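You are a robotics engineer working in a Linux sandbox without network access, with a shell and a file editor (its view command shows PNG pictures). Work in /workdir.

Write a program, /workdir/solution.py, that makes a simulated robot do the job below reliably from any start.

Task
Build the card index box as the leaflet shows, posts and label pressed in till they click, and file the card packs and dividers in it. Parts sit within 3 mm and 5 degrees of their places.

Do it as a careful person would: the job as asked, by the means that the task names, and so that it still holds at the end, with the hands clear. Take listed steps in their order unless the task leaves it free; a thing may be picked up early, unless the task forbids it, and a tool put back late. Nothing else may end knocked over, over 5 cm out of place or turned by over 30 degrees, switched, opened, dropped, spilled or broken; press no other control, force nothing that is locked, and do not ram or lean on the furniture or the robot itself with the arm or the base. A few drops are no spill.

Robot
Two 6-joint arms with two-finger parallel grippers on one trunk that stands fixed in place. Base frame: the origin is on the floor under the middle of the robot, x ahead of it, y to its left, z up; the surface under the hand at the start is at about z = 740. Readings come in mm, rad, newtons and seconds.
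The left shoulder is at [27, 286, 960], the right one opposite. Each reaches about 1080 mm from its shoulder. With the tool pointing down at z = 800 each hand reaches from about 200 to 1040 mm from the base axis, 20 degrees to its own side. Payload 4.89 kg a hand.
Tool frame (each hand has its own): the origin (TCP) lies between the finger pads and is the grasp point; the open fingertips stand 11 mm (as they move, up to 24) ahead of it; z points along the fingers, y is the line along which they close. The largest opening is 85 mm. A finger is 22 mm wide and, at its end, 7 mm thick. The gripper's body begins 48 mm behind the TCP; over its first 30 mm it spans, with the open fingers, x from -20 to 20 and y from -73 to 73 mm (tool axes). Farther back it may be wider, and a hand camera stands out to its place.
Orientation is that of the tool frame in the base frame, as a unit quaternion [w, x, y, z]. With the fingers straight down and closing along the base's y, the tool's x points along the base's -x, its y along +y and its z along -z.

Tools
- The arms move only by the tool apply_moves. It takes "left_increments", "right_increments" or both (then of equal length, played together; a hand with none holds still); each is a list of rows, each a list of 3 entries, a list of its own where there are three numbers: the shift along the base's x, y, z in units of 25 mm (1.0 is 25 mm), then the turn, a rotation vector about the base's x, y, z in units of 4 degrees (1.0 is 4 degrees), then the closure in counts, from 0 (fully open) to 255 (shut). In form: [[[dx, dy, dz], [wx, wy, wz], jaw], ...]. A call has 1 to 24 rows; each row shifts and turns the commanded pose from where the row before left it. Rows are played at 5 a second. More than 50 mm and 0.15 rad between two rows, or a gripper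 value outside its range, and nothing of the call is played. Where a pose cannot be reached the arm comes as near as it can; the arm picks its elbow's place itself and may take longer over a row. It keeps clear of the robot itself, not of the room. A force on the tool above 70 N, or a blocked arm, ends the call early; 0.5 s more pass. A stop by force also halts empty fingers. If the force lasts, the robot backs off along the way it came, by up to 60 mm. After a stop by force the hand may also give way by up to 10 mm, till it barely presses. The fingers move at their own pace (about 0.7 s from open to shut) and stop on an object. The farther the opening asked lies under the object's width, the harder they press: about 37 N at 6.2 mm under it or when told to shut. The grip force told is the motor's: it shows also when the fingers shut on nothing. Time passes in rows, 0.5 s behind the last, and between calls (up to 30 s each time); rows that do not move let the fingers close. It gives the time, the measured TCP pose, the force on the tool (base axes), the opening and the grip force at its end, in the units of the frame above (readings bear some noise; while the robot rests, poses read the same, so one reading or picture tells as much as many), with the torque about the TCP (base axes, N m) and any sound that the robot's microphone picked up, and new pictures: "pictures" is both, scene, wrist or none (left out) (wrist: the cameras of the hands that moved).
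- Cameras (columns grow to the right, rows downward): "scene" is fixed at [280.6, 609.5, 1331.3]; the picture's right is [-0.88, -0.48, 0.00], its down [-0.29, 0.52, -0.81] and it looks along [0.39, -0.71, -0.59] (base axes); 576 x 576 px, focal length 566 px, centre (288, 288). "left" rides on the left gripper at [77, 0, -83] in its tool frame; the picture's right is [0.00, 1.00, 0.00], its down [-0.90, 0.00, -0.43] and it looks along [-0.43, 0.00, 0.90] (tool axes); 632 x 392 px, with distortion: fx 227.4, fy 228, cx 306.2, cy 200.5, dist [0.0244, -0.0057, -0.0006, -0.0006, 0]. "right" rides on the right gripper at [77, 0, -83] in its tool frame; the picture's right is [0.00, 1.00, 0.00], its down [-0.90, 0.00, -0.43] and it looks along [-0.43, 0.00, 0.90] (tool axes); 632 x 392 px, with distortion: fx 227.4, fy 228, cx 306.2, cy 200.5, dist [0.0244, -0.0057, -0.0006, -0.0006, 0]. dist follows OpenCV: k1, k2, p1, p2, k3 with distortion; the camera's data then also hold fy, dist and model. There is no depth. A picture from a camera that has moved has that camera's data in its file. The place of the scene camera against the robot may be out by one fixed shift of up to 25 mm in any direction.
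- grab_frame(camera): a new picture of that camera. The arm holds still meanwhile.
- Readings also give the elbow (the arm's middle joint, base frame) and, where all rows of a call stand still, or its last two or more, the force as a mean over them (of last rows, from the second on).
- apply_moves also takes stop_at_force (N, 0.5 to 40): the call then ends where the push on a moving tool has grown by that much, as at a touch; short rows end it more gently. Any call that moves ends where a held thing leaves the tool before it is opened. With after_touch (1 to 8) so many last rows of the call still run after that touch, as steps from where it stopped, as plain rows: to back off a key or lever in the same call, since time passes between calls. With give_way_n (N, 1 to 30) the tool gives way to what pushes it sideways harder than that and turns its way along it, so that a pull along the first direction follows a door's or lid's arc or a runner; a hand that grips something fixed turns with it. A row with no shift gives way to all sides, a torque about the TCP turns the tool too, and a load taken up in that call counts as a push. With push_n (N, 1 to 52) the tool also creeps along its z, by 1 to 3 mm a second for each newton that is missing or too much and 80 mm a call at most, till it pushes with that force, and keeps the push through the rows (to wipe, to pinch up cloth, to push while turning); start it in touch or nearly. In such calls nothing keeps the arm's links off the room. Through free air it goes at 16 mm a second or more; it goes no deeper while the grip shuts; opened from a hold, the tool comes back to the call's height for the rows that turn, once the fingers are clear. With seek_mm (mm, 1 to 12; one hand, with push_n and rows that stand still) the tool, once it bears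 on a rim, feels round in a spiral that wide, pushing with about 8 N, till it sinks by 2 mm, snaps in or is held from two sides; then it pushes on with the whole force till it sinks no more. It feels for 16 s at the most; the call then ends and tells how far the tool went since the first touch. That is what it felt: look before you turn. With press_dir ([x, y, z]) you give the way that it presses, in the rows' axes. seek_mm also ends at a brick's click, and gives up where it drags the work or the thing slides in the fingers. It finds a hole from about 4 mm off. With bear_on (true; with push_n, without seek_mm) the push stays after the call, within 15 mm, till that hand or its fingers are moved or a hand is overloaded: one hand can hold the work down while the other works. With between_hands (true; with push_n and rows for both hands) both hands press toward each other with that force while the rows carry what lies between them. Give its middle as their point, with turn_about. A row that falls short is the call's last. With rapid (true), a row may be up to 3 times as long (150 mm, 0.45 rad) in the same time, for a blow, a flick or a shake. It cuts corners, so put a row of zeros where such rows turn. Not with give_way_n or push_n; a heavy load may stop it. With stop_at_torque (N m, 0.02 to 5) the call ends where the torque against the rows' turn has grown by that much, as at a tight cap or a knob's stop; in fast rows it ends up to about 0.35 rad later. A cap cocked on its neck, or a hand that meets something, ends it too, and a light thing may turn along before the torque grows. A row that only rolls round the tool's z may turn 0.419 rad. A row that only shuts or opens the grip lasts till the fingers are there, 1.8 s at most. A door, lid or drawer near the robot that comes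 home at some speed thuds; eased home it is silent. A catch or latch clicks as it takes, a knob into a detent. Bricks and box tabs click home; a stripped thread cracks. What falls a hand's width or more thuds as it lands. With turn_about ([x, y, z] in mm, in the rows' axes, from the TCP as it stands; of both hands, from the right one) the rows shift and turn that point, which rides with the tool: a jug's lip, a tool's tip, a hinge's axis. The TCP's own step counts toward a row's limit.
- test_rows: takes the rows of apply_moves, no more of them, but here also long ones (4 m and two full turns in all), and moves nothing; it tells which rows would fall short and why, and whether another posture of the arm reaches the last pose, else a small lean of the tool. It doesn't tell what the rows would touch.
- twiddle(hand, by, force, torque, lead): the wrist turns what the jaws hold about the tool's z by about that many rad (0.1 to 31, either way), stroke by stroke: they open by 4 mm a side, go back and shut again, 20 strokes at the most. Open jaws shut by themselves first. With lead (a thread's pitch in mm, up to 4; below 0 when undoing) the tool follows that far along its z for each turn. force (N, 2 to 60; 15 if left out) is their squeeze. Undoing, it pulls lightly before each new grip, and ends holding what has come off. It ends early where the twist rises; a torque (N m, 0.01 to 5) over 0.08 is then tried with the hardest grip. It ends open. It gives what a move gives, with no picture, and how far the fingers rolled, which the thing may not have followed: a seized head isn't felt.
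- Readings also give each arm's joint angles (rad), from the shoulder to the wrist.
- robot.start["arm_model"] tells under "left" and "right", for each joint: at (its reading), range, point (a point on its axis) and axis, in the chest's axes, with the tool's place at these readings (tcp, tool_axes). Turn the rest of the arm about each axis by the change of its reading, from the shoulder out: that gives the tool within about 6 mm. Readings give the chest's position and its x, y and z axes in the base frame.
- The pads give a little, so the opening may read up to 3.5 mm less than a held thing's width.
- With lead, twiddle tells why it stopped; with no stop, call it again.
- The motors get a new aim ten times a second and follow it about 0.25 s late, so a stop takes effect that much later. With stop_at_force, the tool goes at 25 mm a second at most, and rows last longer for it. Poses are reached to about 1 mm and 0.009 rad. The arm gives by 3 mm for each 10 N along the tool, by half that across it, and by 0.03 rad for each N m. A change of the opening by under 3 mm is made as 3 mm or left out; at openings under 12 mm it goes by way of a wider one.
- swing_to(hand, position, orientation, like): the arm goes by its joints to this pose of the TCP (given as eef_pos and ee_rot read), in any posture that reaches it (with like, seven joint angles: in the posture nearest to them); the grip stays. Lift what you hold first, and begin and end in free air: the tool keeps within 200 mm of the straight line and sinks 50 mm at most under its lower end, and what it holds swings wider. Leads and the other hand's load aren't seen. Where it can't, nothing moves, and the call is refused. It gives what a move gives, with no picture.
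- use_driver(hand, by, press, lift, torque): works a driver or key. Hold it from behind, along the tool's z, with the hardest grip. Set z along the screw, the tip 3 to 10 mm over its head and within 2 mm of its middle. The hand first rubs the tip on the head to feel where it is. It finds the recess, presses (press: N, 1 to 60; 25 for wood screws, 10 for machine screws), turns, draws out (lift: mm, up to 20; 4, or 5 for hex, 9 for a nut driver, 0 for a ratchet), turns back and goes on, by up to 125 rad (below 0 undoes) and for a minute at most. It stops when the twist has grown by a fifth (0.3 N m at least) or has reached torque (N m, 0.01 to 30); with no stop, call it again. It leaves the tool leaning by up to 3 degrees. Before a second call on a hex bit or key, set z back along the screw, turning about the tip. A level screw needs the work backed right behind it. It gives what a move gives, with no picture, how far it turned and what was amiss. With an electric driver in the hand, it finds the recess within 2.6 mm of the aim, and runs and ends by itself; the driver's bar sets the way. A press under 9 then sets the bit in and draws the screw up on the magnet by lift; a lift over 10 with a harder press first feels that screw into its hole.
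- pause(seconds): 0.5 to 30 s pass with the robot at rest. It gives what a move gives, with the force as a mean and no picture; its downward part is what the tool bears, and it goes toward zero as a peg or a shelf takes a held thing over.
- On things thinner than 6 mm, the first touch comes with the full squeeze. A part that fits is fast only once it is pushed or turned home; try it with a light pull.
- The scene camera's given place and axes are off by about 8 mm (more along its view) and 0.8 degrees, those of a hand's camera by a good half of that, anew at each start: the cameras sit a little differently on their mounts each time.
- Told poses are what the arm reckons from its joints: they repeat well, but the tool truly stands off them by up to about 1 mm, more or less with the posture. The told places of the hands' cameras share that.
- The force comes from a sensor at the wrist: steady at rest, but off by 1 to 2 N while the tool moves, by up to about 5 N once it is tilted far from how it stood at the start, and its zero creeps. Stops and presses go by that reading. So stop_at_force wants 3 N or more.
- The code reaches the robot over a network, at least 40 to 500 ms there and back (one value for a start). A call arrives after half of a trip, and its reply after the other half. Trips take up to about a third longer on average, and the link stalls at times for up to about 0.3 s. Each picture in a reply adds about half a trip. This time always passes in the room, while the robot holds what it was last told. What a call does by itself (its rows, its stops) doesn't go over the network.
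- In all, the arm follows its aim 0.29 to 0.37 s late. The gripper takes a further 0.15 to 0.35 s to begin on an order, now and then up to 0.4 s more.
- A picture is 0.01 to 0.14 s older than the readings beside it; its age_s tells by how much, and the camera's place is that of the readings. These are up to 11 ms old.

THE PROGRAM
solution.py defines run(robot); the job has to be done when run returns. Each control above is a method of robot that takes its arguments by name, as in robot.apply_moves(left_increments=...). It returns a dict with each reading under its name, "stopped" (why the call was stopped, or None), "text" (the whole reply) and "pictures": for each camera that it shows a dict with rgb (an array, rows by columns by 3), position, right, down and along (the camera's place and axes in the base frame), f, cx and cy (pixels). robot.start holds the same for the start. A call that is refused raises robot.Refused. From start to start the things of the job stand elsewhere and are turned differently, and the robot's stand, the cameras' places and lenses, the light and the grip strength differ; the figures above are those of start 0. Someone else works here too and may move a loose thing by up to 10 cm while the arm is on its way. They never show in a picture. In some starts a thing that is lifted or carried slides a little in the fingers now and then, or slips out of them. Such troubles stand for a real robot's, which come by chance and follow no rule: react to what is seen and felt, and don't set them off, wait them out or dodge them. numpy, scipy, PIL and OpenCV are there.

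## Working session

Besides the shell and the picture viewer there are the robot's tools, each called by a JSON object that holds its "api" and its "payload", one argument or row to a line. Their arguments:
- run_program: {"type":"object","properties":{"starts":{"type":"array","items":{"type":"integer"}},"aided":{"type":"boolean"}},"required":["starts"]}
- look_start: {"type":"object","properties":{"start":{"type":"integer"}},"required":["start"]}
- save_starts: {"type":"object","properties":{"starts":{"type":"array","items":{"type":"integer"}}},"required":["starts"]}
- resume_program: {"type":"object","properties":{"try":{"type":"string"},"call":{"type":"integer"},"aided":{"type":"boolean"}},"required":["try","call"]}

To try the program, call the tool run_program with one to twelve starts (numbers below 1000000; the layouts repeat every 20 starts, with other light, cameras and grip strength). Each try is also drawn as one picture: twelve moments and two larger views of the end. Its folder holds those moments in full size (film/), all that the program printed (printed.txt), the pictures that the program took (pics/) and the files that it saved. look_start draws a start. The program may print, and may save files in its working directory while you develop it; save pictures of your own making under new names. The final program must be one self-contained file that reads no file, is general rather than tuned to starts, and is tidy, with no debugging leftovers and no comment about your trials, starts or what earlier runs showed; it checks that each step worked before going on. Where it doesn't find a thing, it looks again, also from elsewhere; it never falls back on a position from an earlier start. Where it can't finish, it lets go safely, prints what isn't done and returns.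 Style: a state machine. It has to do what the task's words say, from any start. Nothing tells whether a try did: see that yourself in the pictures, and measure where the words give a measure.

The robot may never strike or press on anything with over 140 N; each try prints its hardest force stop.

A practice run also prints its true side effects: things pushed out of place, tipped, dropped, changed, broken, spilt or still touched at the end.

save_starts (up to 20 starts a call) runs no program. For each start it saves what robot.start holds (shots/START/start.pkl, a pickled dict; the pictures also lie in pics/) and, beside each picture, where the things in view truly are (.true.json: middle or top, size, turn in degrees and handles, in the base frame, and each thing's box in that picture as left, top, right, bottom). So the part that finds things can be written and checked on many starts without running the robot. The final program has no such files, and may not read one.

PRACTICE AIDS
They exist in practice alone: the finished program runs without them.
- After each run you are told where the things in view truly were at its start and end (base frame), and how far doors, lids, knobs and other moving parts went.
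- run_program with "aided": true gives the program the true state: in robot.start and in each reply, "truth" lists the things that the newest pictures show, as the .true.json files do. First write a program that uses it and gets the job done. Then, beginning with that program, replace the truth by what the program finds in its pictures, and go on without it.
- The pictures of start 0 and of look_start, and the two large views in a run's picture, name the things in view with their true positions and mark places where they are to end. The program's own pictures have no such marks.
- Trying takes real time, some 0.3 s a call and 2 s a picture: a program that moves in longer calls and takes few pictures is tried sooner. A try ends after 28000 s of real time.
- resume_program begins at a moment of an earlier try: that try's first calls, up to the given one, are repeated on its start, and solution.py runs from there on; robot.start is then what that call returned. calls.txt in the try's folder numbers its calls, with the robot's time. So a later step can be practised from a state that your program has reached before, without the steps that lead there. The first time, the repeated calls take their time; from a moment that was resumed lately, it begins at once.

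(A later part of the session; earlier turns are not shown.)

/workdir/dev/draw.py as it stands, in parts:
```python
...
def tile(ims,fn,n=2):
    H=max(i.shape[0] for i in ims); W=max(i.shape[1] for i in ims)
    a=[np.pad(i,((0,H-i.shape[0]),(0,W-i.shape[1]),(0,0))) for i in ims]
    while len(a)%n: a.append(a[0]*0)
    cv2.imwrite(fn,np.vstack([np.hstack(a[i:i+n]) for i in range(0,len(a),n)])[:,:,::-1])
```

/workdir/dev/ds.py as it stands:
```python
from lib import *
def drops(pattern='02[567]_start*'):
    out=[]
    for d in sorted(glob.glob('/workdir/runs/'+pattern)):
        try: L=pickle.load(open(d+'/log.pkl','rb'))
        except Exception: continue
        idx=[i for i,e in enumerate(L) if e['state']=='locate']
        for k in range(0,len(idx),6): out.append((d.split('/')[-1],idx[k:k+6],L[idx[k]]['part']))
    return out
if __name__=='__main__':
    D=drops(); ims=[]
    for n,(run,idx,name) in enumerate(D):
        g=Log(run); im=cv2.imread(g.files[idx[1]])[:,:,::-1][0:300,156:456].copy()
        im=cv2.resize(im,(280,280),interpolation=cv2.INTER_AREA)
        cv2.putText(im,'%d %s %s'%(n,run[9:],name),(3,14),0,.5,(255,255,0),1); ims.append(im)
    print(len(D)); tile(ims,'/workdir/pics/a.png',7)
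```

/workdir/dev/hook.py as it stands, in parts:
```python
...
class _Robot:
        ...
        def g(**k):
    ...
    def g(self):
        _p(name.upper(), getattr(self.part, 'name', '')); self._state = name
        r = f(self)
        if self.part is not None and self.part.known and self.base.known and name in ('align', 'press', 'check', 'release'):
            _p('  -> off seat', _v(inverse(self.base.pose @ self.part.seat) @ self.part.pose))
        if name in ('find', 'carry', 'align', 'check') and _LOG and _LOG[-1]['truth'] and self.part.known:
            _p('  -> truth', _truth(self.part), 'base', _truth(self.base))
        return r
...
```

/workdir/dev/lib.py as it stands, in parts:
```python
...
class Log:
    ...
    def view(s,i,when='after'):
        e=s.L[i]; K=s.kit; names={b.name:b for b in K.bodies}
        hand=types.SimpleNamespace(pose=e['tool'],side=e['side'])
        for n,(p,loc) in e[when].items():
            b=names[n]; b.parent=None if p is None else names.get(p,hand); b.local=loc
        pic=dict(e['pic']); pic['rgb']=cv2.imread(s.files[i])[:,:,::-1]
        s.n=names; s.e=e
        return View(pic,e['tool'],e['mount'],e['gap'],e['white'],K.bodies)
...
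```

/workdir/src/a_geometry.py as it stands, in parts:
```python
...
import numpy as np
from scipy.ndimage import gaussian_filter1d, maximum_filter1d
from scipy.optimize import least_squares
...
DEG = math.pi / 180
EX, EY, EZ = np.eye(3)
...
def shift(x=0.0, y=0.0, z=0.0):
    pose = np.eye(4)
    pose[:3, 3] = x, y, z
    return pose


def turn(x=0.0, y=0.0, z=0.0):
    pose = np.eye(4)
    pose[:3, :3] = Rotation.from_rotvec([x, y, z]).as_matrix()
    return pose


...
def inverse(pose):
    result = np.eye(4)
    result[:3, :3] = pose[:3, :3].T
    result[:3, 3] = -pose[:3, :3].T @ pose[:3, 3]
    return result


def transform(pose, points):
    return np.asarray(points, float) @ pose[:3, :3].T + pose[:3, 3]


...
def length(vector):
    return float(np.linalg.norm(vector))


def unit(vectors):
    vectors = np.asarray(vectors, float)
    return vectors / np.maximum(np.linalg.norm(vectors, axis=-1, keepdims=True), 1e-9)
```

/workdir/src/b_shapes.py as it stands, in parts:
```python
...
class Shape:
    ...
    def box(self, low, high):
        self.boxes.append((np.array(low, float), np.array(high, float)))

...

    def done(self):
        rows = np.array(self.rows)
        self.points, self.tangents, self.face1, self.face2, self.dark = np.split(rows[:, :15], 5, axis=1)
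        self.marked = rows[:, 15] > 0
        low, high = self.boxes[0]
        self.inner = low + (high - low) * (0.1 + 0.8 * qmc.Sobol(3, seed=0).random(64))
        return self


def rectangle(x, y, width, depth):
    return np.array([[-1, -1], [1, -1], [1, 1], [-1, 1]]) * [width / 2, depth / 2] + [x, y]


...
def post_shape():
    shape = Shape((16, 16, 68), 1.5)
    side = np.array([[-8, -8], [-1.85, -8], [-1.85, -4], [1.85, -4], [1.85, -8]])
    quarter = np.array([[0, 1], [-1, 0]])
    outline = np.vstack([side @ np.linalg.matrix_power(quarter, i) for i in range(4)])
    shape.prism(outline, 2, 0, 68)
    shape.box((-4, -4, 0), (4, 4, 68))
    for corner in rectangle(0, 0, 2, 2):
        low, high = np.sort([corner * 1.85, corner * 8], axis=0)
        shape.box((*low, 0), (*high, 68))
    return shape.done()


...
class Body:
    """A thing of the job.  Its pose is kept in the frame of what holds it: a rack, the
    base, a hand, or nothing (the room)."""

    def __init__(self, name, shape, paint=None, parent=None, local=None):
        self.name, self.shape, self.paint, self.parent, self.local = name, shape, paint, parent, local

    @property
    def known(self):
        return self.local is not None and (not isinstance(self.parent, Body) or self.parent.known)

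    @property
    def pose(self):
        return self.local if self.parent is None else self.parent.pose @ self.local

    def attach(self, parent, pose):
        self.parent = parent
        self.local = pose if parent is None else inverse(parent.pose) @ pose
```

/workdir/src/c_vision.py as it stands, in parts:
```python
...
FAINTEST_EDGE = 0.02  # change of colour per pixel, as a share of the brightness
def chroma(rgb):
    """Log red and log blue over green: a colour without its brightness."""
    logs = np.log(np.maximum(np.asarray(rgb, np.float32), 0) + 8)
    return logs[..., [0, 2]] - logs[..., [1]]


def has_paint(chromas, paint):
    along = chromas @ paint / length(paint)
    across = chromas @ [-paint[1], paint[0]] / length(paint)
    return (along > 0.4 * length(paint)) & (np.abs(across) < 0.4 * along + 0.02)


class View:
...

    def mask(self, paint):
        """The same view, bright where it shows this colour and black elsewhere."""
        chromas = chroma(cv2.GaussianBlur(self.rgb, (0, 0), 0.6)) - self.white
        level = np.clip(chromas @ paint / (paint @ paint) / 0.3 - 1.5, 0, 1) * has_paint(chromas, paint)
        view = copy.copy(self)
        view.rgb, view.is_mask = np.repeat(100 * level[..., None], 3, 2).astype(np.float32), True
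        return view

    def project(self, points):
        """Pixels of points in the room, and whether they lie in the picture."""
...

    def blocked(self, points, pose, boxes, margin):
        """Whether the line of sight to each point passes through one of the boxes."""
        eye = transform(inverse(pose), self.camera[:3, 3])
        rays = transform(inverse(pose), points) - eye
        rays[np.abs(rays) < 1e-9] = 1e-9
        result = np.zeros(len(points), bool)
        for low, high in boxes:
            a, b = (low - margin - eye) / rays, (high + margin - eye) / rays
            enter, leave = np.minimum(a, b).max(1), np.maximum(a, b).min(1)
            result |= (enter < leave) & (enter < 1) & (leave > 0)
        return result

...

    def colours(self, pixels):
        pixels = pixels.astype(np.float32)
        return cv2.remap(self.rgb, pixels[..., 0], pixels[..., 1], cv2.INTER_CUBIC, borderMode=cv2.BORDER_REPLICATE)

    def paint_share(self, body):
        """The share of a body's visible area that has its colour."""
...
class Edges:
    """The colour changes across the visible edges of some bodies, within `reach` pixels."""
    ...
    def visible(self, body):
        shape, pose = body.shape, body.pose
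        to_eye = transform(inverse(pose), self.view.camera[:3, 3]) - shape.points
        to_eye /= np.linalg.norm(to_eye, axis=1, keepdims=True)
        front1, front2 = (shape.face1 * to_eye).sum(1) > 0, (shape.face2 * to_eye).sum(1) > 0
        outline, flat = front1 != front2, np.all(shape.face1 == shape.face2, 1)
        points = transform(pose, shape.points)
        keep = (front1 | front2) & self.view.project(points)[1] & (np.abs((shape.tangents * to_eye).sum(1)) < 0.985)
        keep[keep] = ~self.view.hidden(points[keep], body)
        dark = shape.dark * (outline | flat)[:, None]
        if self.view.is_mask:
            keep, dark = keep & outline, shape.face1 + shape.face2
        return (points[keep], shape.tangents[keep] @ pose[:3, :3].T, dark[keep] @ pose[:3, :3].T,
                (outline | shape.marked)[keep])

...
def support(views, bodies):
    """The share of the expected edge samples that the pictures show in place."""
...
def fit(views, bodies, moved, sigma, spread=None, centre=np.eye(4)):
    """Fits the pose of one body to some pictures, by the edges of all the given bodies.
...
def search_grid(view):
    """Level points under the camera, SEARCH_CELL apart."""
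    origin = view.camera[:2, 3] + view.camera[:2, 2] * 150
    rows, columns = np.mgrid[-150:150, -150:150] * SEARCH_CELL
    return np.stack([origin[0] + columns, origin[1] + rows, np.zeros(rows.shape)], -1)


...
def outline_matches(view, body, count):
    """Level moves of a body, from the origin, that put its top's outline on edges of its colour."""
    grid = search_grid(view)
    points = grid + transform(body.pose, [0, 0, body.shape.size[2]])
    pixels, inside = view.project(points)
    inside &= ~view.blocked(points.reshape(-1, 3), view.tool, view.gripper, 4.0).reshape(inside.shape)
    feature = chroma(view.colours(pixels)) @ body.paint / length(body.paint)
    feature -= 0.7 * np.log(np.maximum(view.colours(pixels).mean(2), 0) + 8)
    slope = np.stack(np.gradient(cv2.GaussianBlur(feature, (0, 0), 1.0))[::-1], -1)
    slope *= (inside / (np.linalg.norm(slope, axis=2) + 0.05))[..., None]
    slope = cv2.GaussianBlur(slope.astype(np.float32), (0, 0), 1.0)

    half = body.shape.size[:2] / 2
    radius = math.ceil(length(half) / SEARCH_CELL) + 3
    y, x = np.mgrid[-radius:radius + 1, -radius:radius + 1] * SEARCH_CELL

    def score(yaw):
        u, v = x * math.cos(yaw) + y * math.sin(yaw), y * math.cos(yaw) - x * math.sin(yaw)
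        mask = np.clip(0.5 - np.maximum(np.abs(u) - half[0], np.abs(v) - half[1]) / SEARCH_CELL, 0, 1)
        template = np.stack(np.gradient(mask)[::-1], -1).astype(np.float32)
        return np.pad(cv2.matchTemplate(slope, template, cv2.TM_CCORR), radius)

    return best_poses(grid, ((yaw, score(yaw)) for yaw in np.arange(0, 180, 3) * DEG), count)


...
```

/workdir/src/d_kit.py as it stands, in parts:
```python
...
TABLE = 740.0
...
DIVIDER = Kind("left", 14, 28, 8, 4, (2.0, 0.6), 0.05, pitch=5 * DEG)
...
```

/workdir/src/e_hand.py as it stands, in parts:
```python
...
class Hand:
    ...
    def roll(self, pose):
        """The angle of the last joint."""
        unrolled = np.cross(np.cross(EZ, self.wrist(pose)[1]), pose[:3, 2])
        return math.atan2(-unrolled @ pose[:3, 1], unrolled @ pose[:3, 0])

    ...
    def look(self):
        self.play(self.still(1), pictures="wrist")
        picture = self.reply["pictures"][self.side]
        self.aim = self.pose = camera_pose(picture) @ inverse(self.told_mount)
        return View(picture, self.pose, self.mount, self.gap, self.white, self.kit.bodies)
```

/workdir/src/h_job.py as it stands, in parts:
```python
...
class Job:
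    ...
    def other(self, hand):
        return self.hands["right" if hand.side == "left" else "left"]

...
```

View /workdir/pics/a.png

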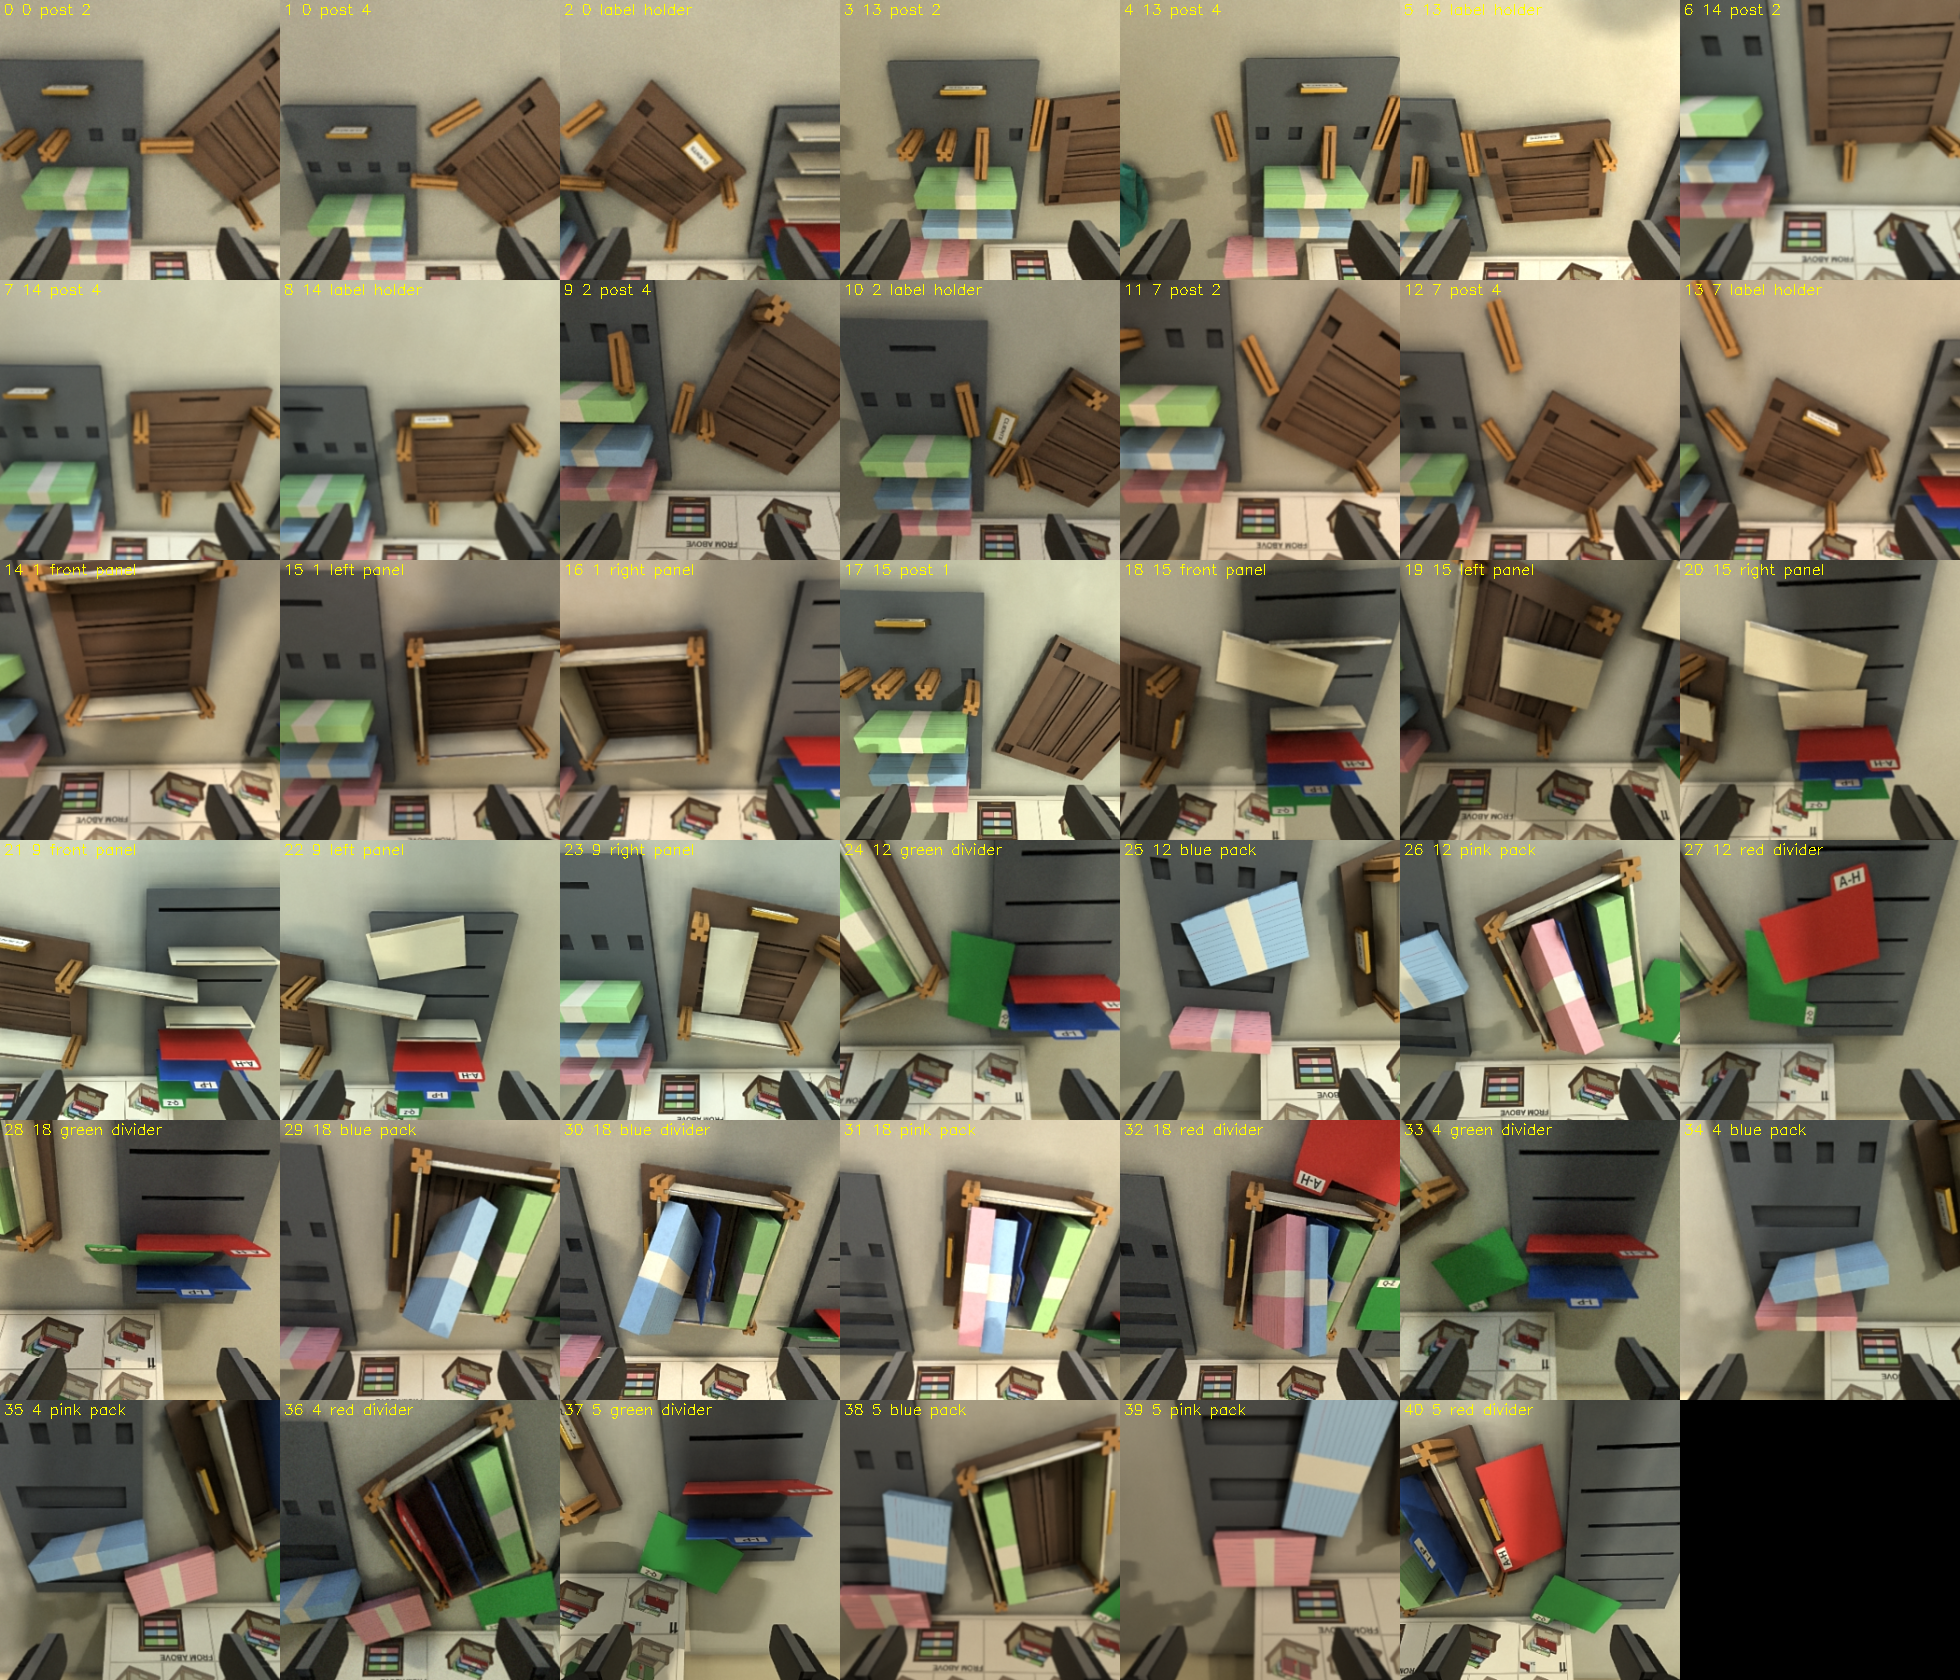

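```bash
cd /workdir/dev; cat > t12.py <<'E'
from ds import *
D=drops(); ims=[]
for n,k,c,r in ((2,1,(308,165),28),(10,1,(330,158),28),(22,1,(300,115),62),(18,1,(318,117),72),(23,1,(307,140),62),(25,1,(291,100),75),(39,1,(281,170),62),(19,1,(317,122),62)):
    run,idx,name=D[n]; g=Log(run); im=cv2.imread(g.files[idx[k]])[:,:,::-1]
    ims.append(cv2.resize(cv2.getRectSubPix(np.ascontiguousarray(im),(2*r,2*r),c),(450,450),interpolation=cv2.INTER_CUBIC))
tile(ims,'/workdir/pics/a.png',4)
E
python3 t12.py
```

```text
(no output)
```

View /workdir/pics/a.png

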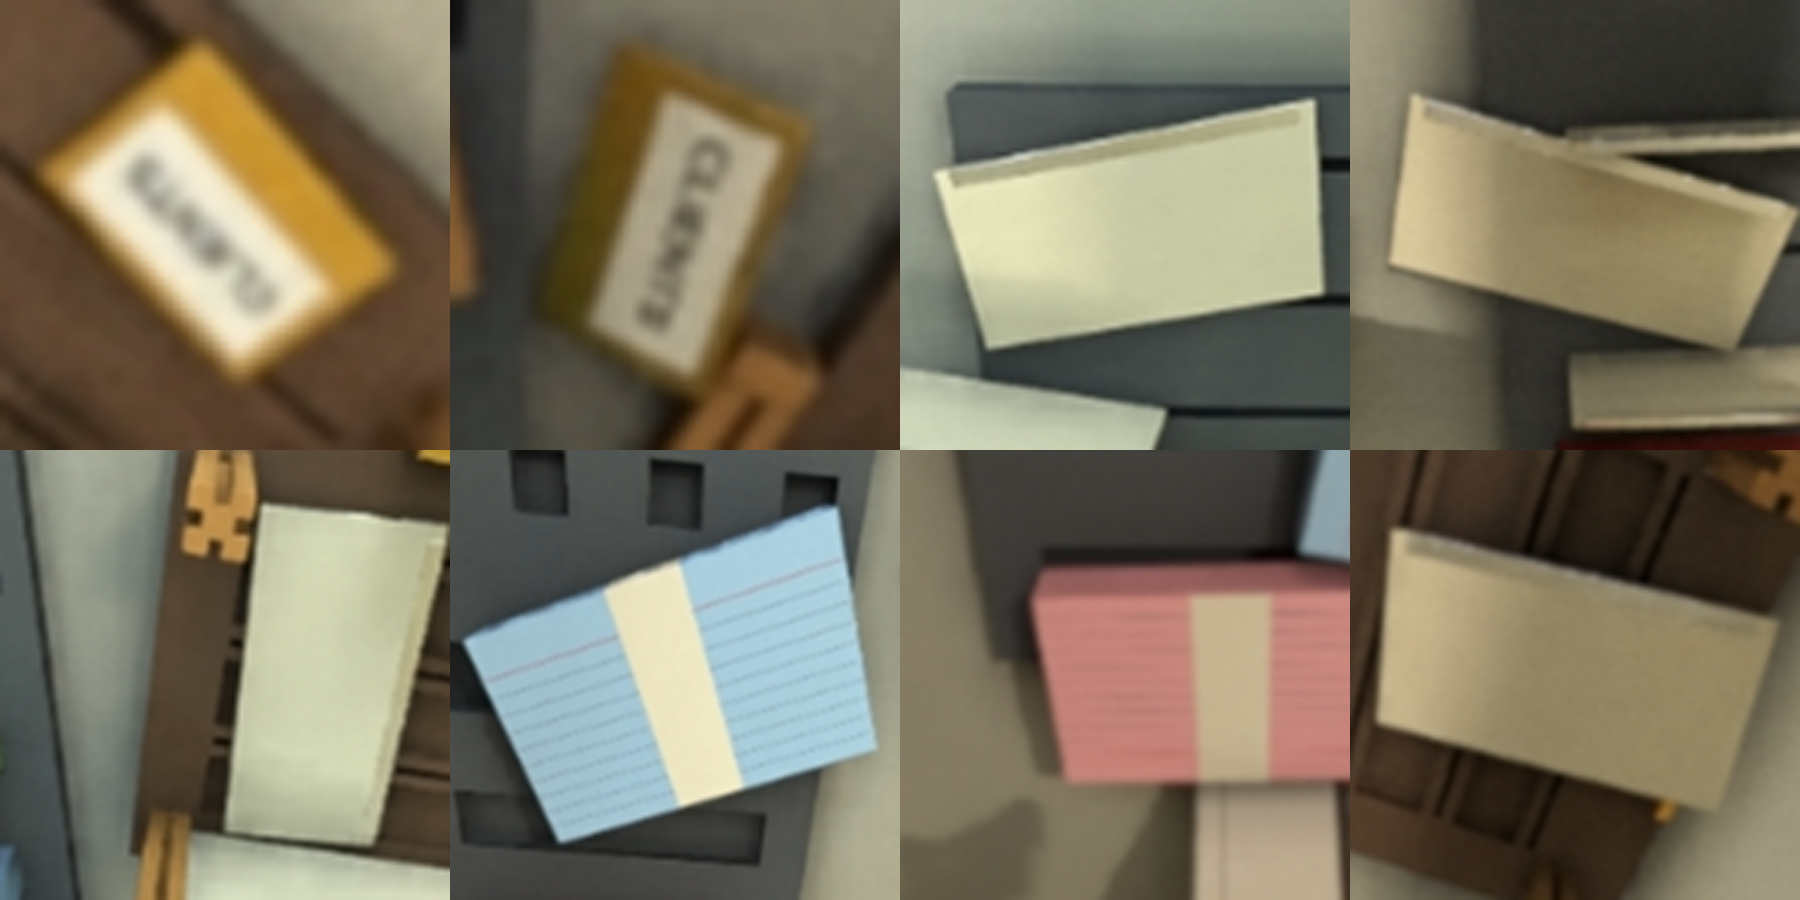

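```bash
cd /workdir; python3 - <<'E'
p='src/c_vision.py'; s=open(p).read()
old=s[s.index("    def blocked(self"):s.index("    def colours(self")]
new='''    def rays(self, pixels):
        """Unit vectors in the room along which these pixels look."""
        level = cv2.undistortPoints(((pixels - self.centre) / self.focal).reshape(-1, 1, 2), np.eye(3), self.distortion)
        return unit(np.c_[level[:, 0], np.ones(len(level))] @ self.camera[:3, :3].T)

    def free_share(self, points, pose, boxes, margin):
        """How much of the line of sight to each point is free of the boxes: 1 if all of it."""
        eye = transform(inverse(pose), self.eye)
        rays = transform(inverse(pose), points) - eye
        rays[np.abs(rays) < 1e-9] = 1e-9
        share = np.ones(len(points))
        for low, high in boxes:
            a, b = (low - margin - eye) / rays, (high + margin - eye) / rays
            enter, leave = np.minimum(a, b).max(1), np.maximum(a, b).min(1)
            share = np.where((enter < leave) & (leave > 0), np.minimum(share, enter), share)
        return share

    def sight(self, points, owner=None, own=True):
        """The same for all that is known to stand in the room."""
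        shares = [self.free_share(points, body.pose, body.shape.boxes, -0.1 if body is owner else 0.6)
                  for body in self.bodies if body.known and (own or body is not owner)]
        return np.min([self.free_share(points, self.tool, self.gripper, 1.0), *shares], axis=0)

    def hidden(self, points, owner=None, own=True):
        return self.sight(points, owner, own) < 1

'''
s=s.replace(old,new)
s=s.replace('''    def mask(self, paint):''','''    @property
    def eye(self):
        return self.camera[:3, 3]

    def mask(self, paint):''')
s=s.replace("transform(inverse(pose), self.view.camera[:3, 3])","transform(inverse(pose), self.view.eye)")
s=s.replace("inside &= ~view.blocked(points.reshape(-1, 3), view.tool, view.gripper, 4.0).reshape(inside.shape)","inside &= view.free_share(points.reshape(-1, 3), view.tool, view.gripper, 4.0).reshape(inside.shape) == 1")
s=s.replace("origin = view.camera[:2, 3] +","origin = view.eye[:2] +")
open(p,'w').write(s)
p='src/b_shapes.py'; s=open(p).read()
s=s.replace('''    def done(self):''','''    def distance(self, points):
        """How far the points are from the shape; below zero inside it."""
        beyond = np.array([np.maximum(low - points, points - high) for low, high in self.boxes])
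        return (np.linalg.norm(np.maximum(beyond, 0), axis=-1) + np.minimum(beyond.max(-1), 0)).min(0)

    def done(self):''')
s=s.replace('''        low, high = self.boxes[0]
        self.inner = low + (high - low) * (0.1 + 0.8 * qmc.Sobol(3, seed=0).random(64))
''','''        self.core = np.ptp(self.boxes[0], axis=0)
        self.middle = np.mean(self.boxes[0], axis=0)
        self.inner = self.middle + self.core * 0.8 * (qmc.Sobol(3, seed=0).random(64) - 0.5)
''')
open(p,'w').write(s)
E
cat > src/g_locating.py <<'E'
# --------------------------------------------------------------------------
# Locating a part that has fallen, however it lies
# --------------------------------------------------------------------------

DIRECTIONS = 12  # into which the edges in a picture are sorted
HEIGHTS = TABLE + np.arange(0, 150, 2.0)  # at which an edge of a fallen part may be
FAR = 1000.0
FLIPS = (np.eye(4), turn(z=math.pi), turn(x=math.pi), turn(y=math.pi))


class Clues:
    """What a picture shows of a lost part: its colour, and edges that no known thing explains."""

    def __init__(self, view, part):
        self.view = view
        rgb = cv2.GaussianBlur(view.rgb, (0, 0), 0.8)
        self.painted = has_paint(chroma(rgb) - view.white, part.paint)
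        rows, columns = np.mgrid[:rgb.shape[0]:2, :rgb.shape[1]:2] + 0.5
        ends = view.eye + FAR * view.rays(np.c_[columns.ravel(), rows.ravel()])
        self.depth = FAR * view.sight(ends).reshape(rows.shape)

        down, right = np.gradient(rgb, axis=(0, 1)) / (rgb.mean(2, keepdims=True) + 25)
        doubled = ((right + 1j * down) ** 2).mean(2)
        strength = np.abs(doubled) / (np.abs(doubled) + (1.5 * FAINTEST_EDGE) ** 2)
        angles = np.arange(DIRECTIONS) * math.pi / DIRECTIONS
        self.edges = np.array([strength * np.cos(np.angle(doubled) / 2 - angle) ** 24 for angle in angles])
        known = Edges(view, [body for body in view.bodies if body.known], 0)
        explained = np.zeros(self.edges.shape, bool)
        explained[(self.direction(known.normals), *self.cells(view.project(known.points)[0]))] = True
        self.edges *= ~maximum_filter(explained, (3, 5, 5), mode="wrap")

    @staticmethod
    def direction(normals):
        return np.rint(np.arctan2(normals[..., 1], normals[..., 0]) * DIRECTIONS / math.pi).astype(int) % DIRECTIONS

    def cells(self, pixels):
        return tuple(np.clip(np.rint(pixels[..., 1 - axis]).astype(int), 0, self.painted.shape[axis] - 1)
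                     for axis in (0, 1))

    def in_sight(self, points):
        pixels, inside = self.view.project(points)
        rows, columns = self.cells(pixels)
        free = np.linalg.norm(points - self.view.eye, axis=-1) < self.depth[rows // 2, columns // 2] + 3
        return pixels, inside & free

    def edge_score(self, starts, ends):
        """For lines in the room: their length in pixels that lies on edges, less that which does not."""
        shares = (np.arange(6)[:, None] + 0.5) / 6
        pixels, seen = self.in_sight(starts[..., None, :] + (ends - starts)[..., None, :] * shares)
        along = pixels[..., -1:, :] - pixels[..., :1, :]
        found = self.edges[(self.direction(along[..., ::-1] * [-1, 1]), *self.cells(pixels))]
        return ((found - 0.25) * seen * np.linalg.norm(along, axis=-1)).sum(-1) / 5

    def paint_score(self, points):
        pixels, seen = self.in_sight(points)
        return ((self.painted[self.cells(pixels)] - 0.6) * seen).mean(-1)

    def segments(self):
        """The longest straight, unexplained edges that have the part's colour on one side."""
        pictures = (16 * np.sqrt(self.view.rgb.mean(2)), cv2.GaussianBlur(self.painted * 100.0, (0, 0), 1.0))
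        found = (cv2.createLineSegmentDetector().detect(picture.astype(np.uint8))[0] for picture in pictures)
        results = []
        for a, b in (line.reshape(2, 2) for lines in found if lines is not None for line in lines):
            pixels, normal = np.linspace(a, b, 12), unit((b - a)[::-1] * [-1, 1])
            painted = max(self.painted[self.cells(pixels + side * normal)].mean() for side in (-2, 2))
            fresh = self.edges[(self.direction(normal), *self.cells(pixels))].mean()
            if length(b - a) > 12 and painted > 0.5 and fresh > 0.3:
                results.append((length(b - a) * fresh, np.array([a, b], float)))
        return [ends for _, ends in sorted(results, key=lambda result: -result[0])[:20]]


def lines_in_room(clues, longest):
    """Gives each segment of each picture the heights at which the other pictures show it, too."""
    results = []
    for own in clues:
        for segment in own.segments():
            first, second = (own.view.eye + np.outer((HEIGHTS - own.view.eye[2]) / min(ray[2], -0.1), ray)
                             for ray in own.view.rays(segment))
            i, j = np.nonzero(np.linalg.norm(first[:, None] - second, axis=2) < longest + 3)
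            if len(i):
                scores = sum(other.edge_score(first[i], second[j]) for other in clues if other is not own)
                results.append((scores.max(), first[i[scores.argmax()]], second[j[scores.argmax()]]))
    return [(a, b) for _, a, b in sorted(results, key=lambda result: -result[0])[:24]]


def boxes_along(a, b, size):
    """The frames of all boxes of this size that have a corner at a, and an edge that runs through b."""
    along = unit(b - a)
    across = unit(np.cross(along, [0.36, 0.48, 0.8]))
    rolls = Rotation.from_rotvec(np.outer(np.arange(0, 360, 4) * DEG, along)).as_matrix()
    frames = rolls @ np.c_[along, across, np.cross(along, across)]
    for axis in np.flatnonzero(size > length(b - a) - 4):
        for side in (-1, 1):
            poses = np.tile(np.eye(4), (len(frames), 1, 1))
            poses[:, :3, :3] = np.roll(frames, axis, axis=2)
            poses[:, :3, 3] = a + poses[:, :3, :3] @ (np.roll([1, 1, side], axis) * size / 2)
            yield from poses


def box_scores(clues, poses, size):
    """How well boxes of this size, with their middles at these poses, agree with the pictures."""
    def placed(points):
        return np.einsum("nij,mj->nmi", poses[:, :3, :3], points) + poses[:, None, :3, 3]

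    faces = np.array([np.roll([0, a, b], axis) for axis in range(3) for a in (-1, 1) for b in (-1, 1)])
    starts, ends = (placed((faces + end * (faces == 0)) * size / 2) for end in (-1, 1))
    inner = placed((qmc.Sobol(3, seed=0).random(16) - 0.5) * size * 0.8)
    scores = 0.0
    for each in clues:
        eye = np.einsum("nij,ni->nj", poses[:, :3, :3], each.view.eye - poses[:, :3, 3])
        fronts = (eye[:, None] * faces > size / 2).sum(2)
        edges = each.edge_score(starts, ends)
        scores += (edges * (fronts == 1) + 0.3 * np.maximum(edges, 0) * (fronts == 2)).sum(1)
        scores += 0.5 * size.sum() * each.paint_score(inner)
    return scores


def overlaps(part, bodies):
    """Whether the part, as it is thought to lie, takes up the room of another."""
    points = transform(part.pose, part.shape.inner)
    others = (body for body in bodies if isinstance(body, Part) and body.known and body is not part)
    return any(np.mean(body.shape.distance(transform(inverse(body.pose), points)) < 3) > 0.5 for body in others)


def locate_in(views, part):
    """Searches some pictures for a part in any pose, and tells whether it was found."""
    part.parent, part.local = None, None
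    clues, size, middle = [Clues(view, part) for view in views], part.shape.core, shift(*part.shape.middle)
    poses = np.array([pose for line in lines_in_room(clues, size.max()) for a, b in (line, line[::-1])
                      for pose in boxes_along(a, b, size)]).reshape(-1, 4, 4)
    scores, results = box_scores(clues, poses, size), [(0.0, None)]
    for _ in range(min(10, len(poses))):
        pose = poses[scores.argmax()]
        scores[np.linalg.norm(poses[:, :3, 3] - pose[:3, 3], axis=1) < 4] = -np.inf
        for flip in FLIPS if part.kind is DIVIDER else FLIPS[:1]:
            part.local = pose @ flip @ inverse(middle)
            edges = fit(views, [part], part, ANYHOW, centre=middle)
            score = edges * box_scores(clues, (part.pose @ middle)[None], size)[0]
            if edges > 0.45 and not overlaps(part, views[0].bodies):
                results.append((score, part.local))
    part.local = max(results, key=lambda result: result[0])[1]
    return part.known


E
sed -i 's/from scipy.ndimage import gaussian_filter1d, maximum_filter1d/from scipy.ndimage import gaussian_filter1d, maximum_filter, maximum_filter1d/' src/a_geometry.py
sed -i 's/^ON_TABLE = .*/&\nANYHOW = (10, 10, 10, 0.2, 0.2, 0.2)/' src/f_finding.py
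python3 - <<'E'
p='/workdir/src/b_shapes.py'; s=open(p).read()
s=s.replace('''    shape.box((-4, -4, 0), (4, 4, 68))
    for corner in rectangle(0, 0, 2, 2):
        low, high = np.sort([corner * 1.85, corner * 8], axis=0)
        shape.box((*low, 0), (*high, 68))
''','''    shape.box((-4, -4, 0), (4, 4, 68))
    for corner in rectangle(0, 0, 2, 2):
        low, high = np.sort([corner * 1.85, corner * 8], axis=0)
        shape.box((*low, 0), (*high, 68))
''')
s=s.replace('''        self.core = np.ptp(self.boxes[0], axis=0)
        self.middle = np.mean(self.boxes[0], axis=0)
''','''        self.core = np.r_[self.size[:2], self.boxes[0][1][2]]  # its size without a tab
        self.middle = EZ * self.core[2] / 2
''')
open(p,'w').write(s)
E
cat > dev/t13.py <<'E'
from ds import *
import os
D=drops(); sel=[int(a) for a in sys.argv[2].split(',')] if len(sys.argv)>2 else range(len(D))
VS=[int(c) for c in sys.argv[1]]
R=pickle.load(open('found.pkl','rb')) if os.path.exists('found.pkl') else {}
def setup(n,VS):
    run,idx,name=D[n]; g=Log(run); views=[g.view(idx[k]) for k in VS]; K=g.kit; part=g.n[name]
    for m in range(n):
        if D[m][0]==run and R.get(m) is not None: g.n[D[m][2]].parent=None; g.n[D[m][2]].local=R[m]
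    part.parent=part.local=None
    return g,views,K,part
def err(g,part):
    c=transform(part.pose,[0,0,part.shape.size[2]/2])
    T=[t for t in g.e['truth'] if sorted(t.get('size',[]))==sorted(part.shape.size.tolist())]
    t=min(T,key=lambda t:length(t['centre']-c)); tilt=math.acos(np.clip(part.pose[2,2],-1,1))/DEG
    return c-t['centre'],t['tilt'],tilt
if __name__=='__main__':
  ims=[]
  for n in sel:
    g,views,K,part=setup(n,VS); t0=time.time()
    ok=locate_in(views,part); R[n]=part.local
    if ok: print(n,part.name,'%.1fs'%(time.time()-t0),'sup %.2f'%support(views,[part]),'paint %.2f'%np.mean([v.paint_share(part) for v in views]),'err %s tilt %s/%.0f'%err(g,part),'dist %.0f'%length((part.pose-g.e['last'])[:2,3]),flush=True)
    else: print(n,part.name,'NOT FOUND',flush=True)
  pickle.dump(R,open('found.pkl','wb'))
E
cd dev; timeout 560 python3 t13.py 0125
```

```text
0 post 2 4.5s sup 0.78 paint 1.00 err [ 0.91 -0.12 -0.6 ] tilt 88/94 dist 67
1 post 4 4.1s sup 0.79 paint 1.00 err [ 0.41 -0.85  0.56] tilt 90/90 dist 16
2 label holder 4.2s sup 0.79 paint 1.00 err [  54.86 -190.79   -2.98] tilt 90/18 dist 207
3 post 2 3.9s sup 0.81 paint 1.00 err [-0.29 -0.04 -1.34] tilt 51/129 dist 46
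4 post 4 3.8s sup 0.73 paint 1.00 err [ 0.57 -0.35 -0.51] tilt 90/90 dist 60
5 label holder 3.6s sup 0.73 paint 0.00 err [-22.21 229.22  18.19] tilt 0/6 dist 232
6 post 2 4.4s sup 0.69 paint 1.00 err [-1.85  0.54 -0.07] tilt 75/104 dist 41
7 post 4 4.1s sup 0.51 paint 0.95 err [ 2.04 -6.82 -5.23] tilt 0/1 dist 7
8 label holder 4.0s sup 0.65 paint 0.00 err [-14.6  257.1   12.37] tilt 0/4 dist 272
9 post 4 4.5s sup 0.81 paint 1.00 err [-0.36  0.64 -1.14] tilt 37/37 dist 127
10 label holder 3.9s sup 0.67 paint 0.90 err [-30.21 -39.96  21.74] tilt 61/178 dist 17
11 post 2 4.6s sup 0.74 paint 1.00 err [-0.47 -0.01 -1.22] tilt 90/90 dist 33
12 post 4 4.5s sup 0.69 paint 1.00 err [-0.16 -0.68 -0.69] tilt 90/90 dist 64
13 label holder 4.3s sup 0.56 paint 0.24 err [-66.32 176.23   9.28] tilt 0/177 dist 188
14 front panel NOT FOUND
15 left panel 5.0s sup 0.92 paint 0.73 err [-0.97 -0.52  1.2 ] tilt 0/179 dist 1
16 right panel 5.0s sup 0.88 paint 0.74 err [-0.45  0.4   0.33] tilt 0/177 dist 1
17 post 1 4.2s sup 0.93 paint 1.00 err [ 0.78 -1.21  0.02] tilt 0/180 dist 16
18 front panel 5.0s sup 0.98 paint 0.68 err [-0.07 -0.41  0.58] tilt 90/90 dist 9
19 left panel 5.4s sup 0.99 paint 0.77 err [ 0.46  0.2  -0.17] tilt 93/93 dist 2
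20 right panel 5.2s sup 0.94 paint 0.92 err [0.12 0.37 0.62] tilt 92/87 dist 52
21 front panel 4.6s sup 0.66 paint 0.00 err [-17.44   6.46 -55.2 ] tilt 0/48 dist 184
22 left panel 4.7s sup 0.97 paint 0.85 err [-0.23 -0.08  0.36] tilt 90/90 dist 61
23 right panel 5.2s sup 0.98 paint 0.46 err [-0.09  0.33  0.35] tilt 90/91 dist 61
24 green divider 8.7s sup 0.91 paint 1.00 err [-1.19 -0.64  0.32] tilt 75/75 dist 46
25 blue pack 5.8s sup 0.98 paint 0.73 err [-0.45  0.05 -0.37] tilt 90/90 dist 11
26 pink pack 5.6s sup 0.95 paint 0.78 err [-0.21  0.25 -0.7 ] tilt 40/140 dist 36
27 red divider 8.0s sup 0.96 paint 1.00 err [-0.86 -0.07  0.46] tilt 90/90 dist 13
28 green divider 7.6s sup 0.94 paint 0.83 err [ 0.81 -0.5  -1.26] tilt 33/33 dist 15
29 blue pack 5.4s sup 0.94 paint 0.84 err [-0.17  0.15 -0.44] tilt 34/34 dist 12
30 blue divider 7.7s sup 0.86 paint 0.50 err [ -0.36  -2.63 -18.94] tilt 6/174 dist 8
31 pink pack 5.0s sup 0.75 paint 0.00 err [123.75 184.19 -41.61] tilt 0/61 dist 312
32 red divider 7.3s sup 0.96 paint 1.00 err [ 0.72 -0.37 -1.3 ] tilt 78/77 dist 194
33 green divider 7.5s sup 0.86 paint 1.00 err [-0.8  -0.62 -0.17] tilt 86/86 dist 102
34 blue pack 5.5s sup 0.95 paint 0.72 err [-0.25  1.14 -0.44] tilt 0/180 dist 8
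35 pink pack 5.6s sup 0.99 paint 0.75 err [ 0.11  1.23 -0.86] tilt 92/92 dist 52
36 red divider 7.5s sup 0.84 paint 0.94 err [-1.03  0.44  0.43] tilt 7/7 dist 0
37 green divider 7.2s sup 0.95 paint 1.00 err [-0.31 -0.94 -0.02] tilt 90/90 dist 5
38 blue pack 5.1s sup 0.86 paint 0.75 err [ 0.87  0.4  -0.08] tilt 90/90 dist 53
39 pink pack 5.5s sup 0.95 paint 0.74 err [ 1.32  0.7  -0.26] tilt 94/94 dist 6
40 red divider 8.0s sup 0.94 paint 1.00 err [-0.14 -0.54 -0.25] tilt 66/64 dist 43
```

```bash
cd /workdir/dev; cat > t14.py <<'E'
from t13 import *
ims=[]
for n in sel:
    g,views,K,part=setup(n,VS); part.local=None
    for v in views[:3]:
        c=Clues(v,part); im=np.clip(v.rgb,0,255).astype(np.uint8); im[c.painted]=im[c.painted]*0.5+[127,0,127]
        im=cv2.resize(im,None,fx=2,fy=2)
        for s in c.segments(): cv2.line(im,tuple((s[0]*2).astype(int)),tuple((s[1]*2).astype(int)),(0,255,0),1)
        ims.append(im[60:500,330:930].copy()); cv2.putText(ims[-1],'%d %s'%(n,part.name),(3,14),0,.5,(255,255,0),1)
tile(ims,'/workdir/pics/a.png',3)
E
python3 t14.py 0125 2,10,21,31
```

```text
(no output)
```

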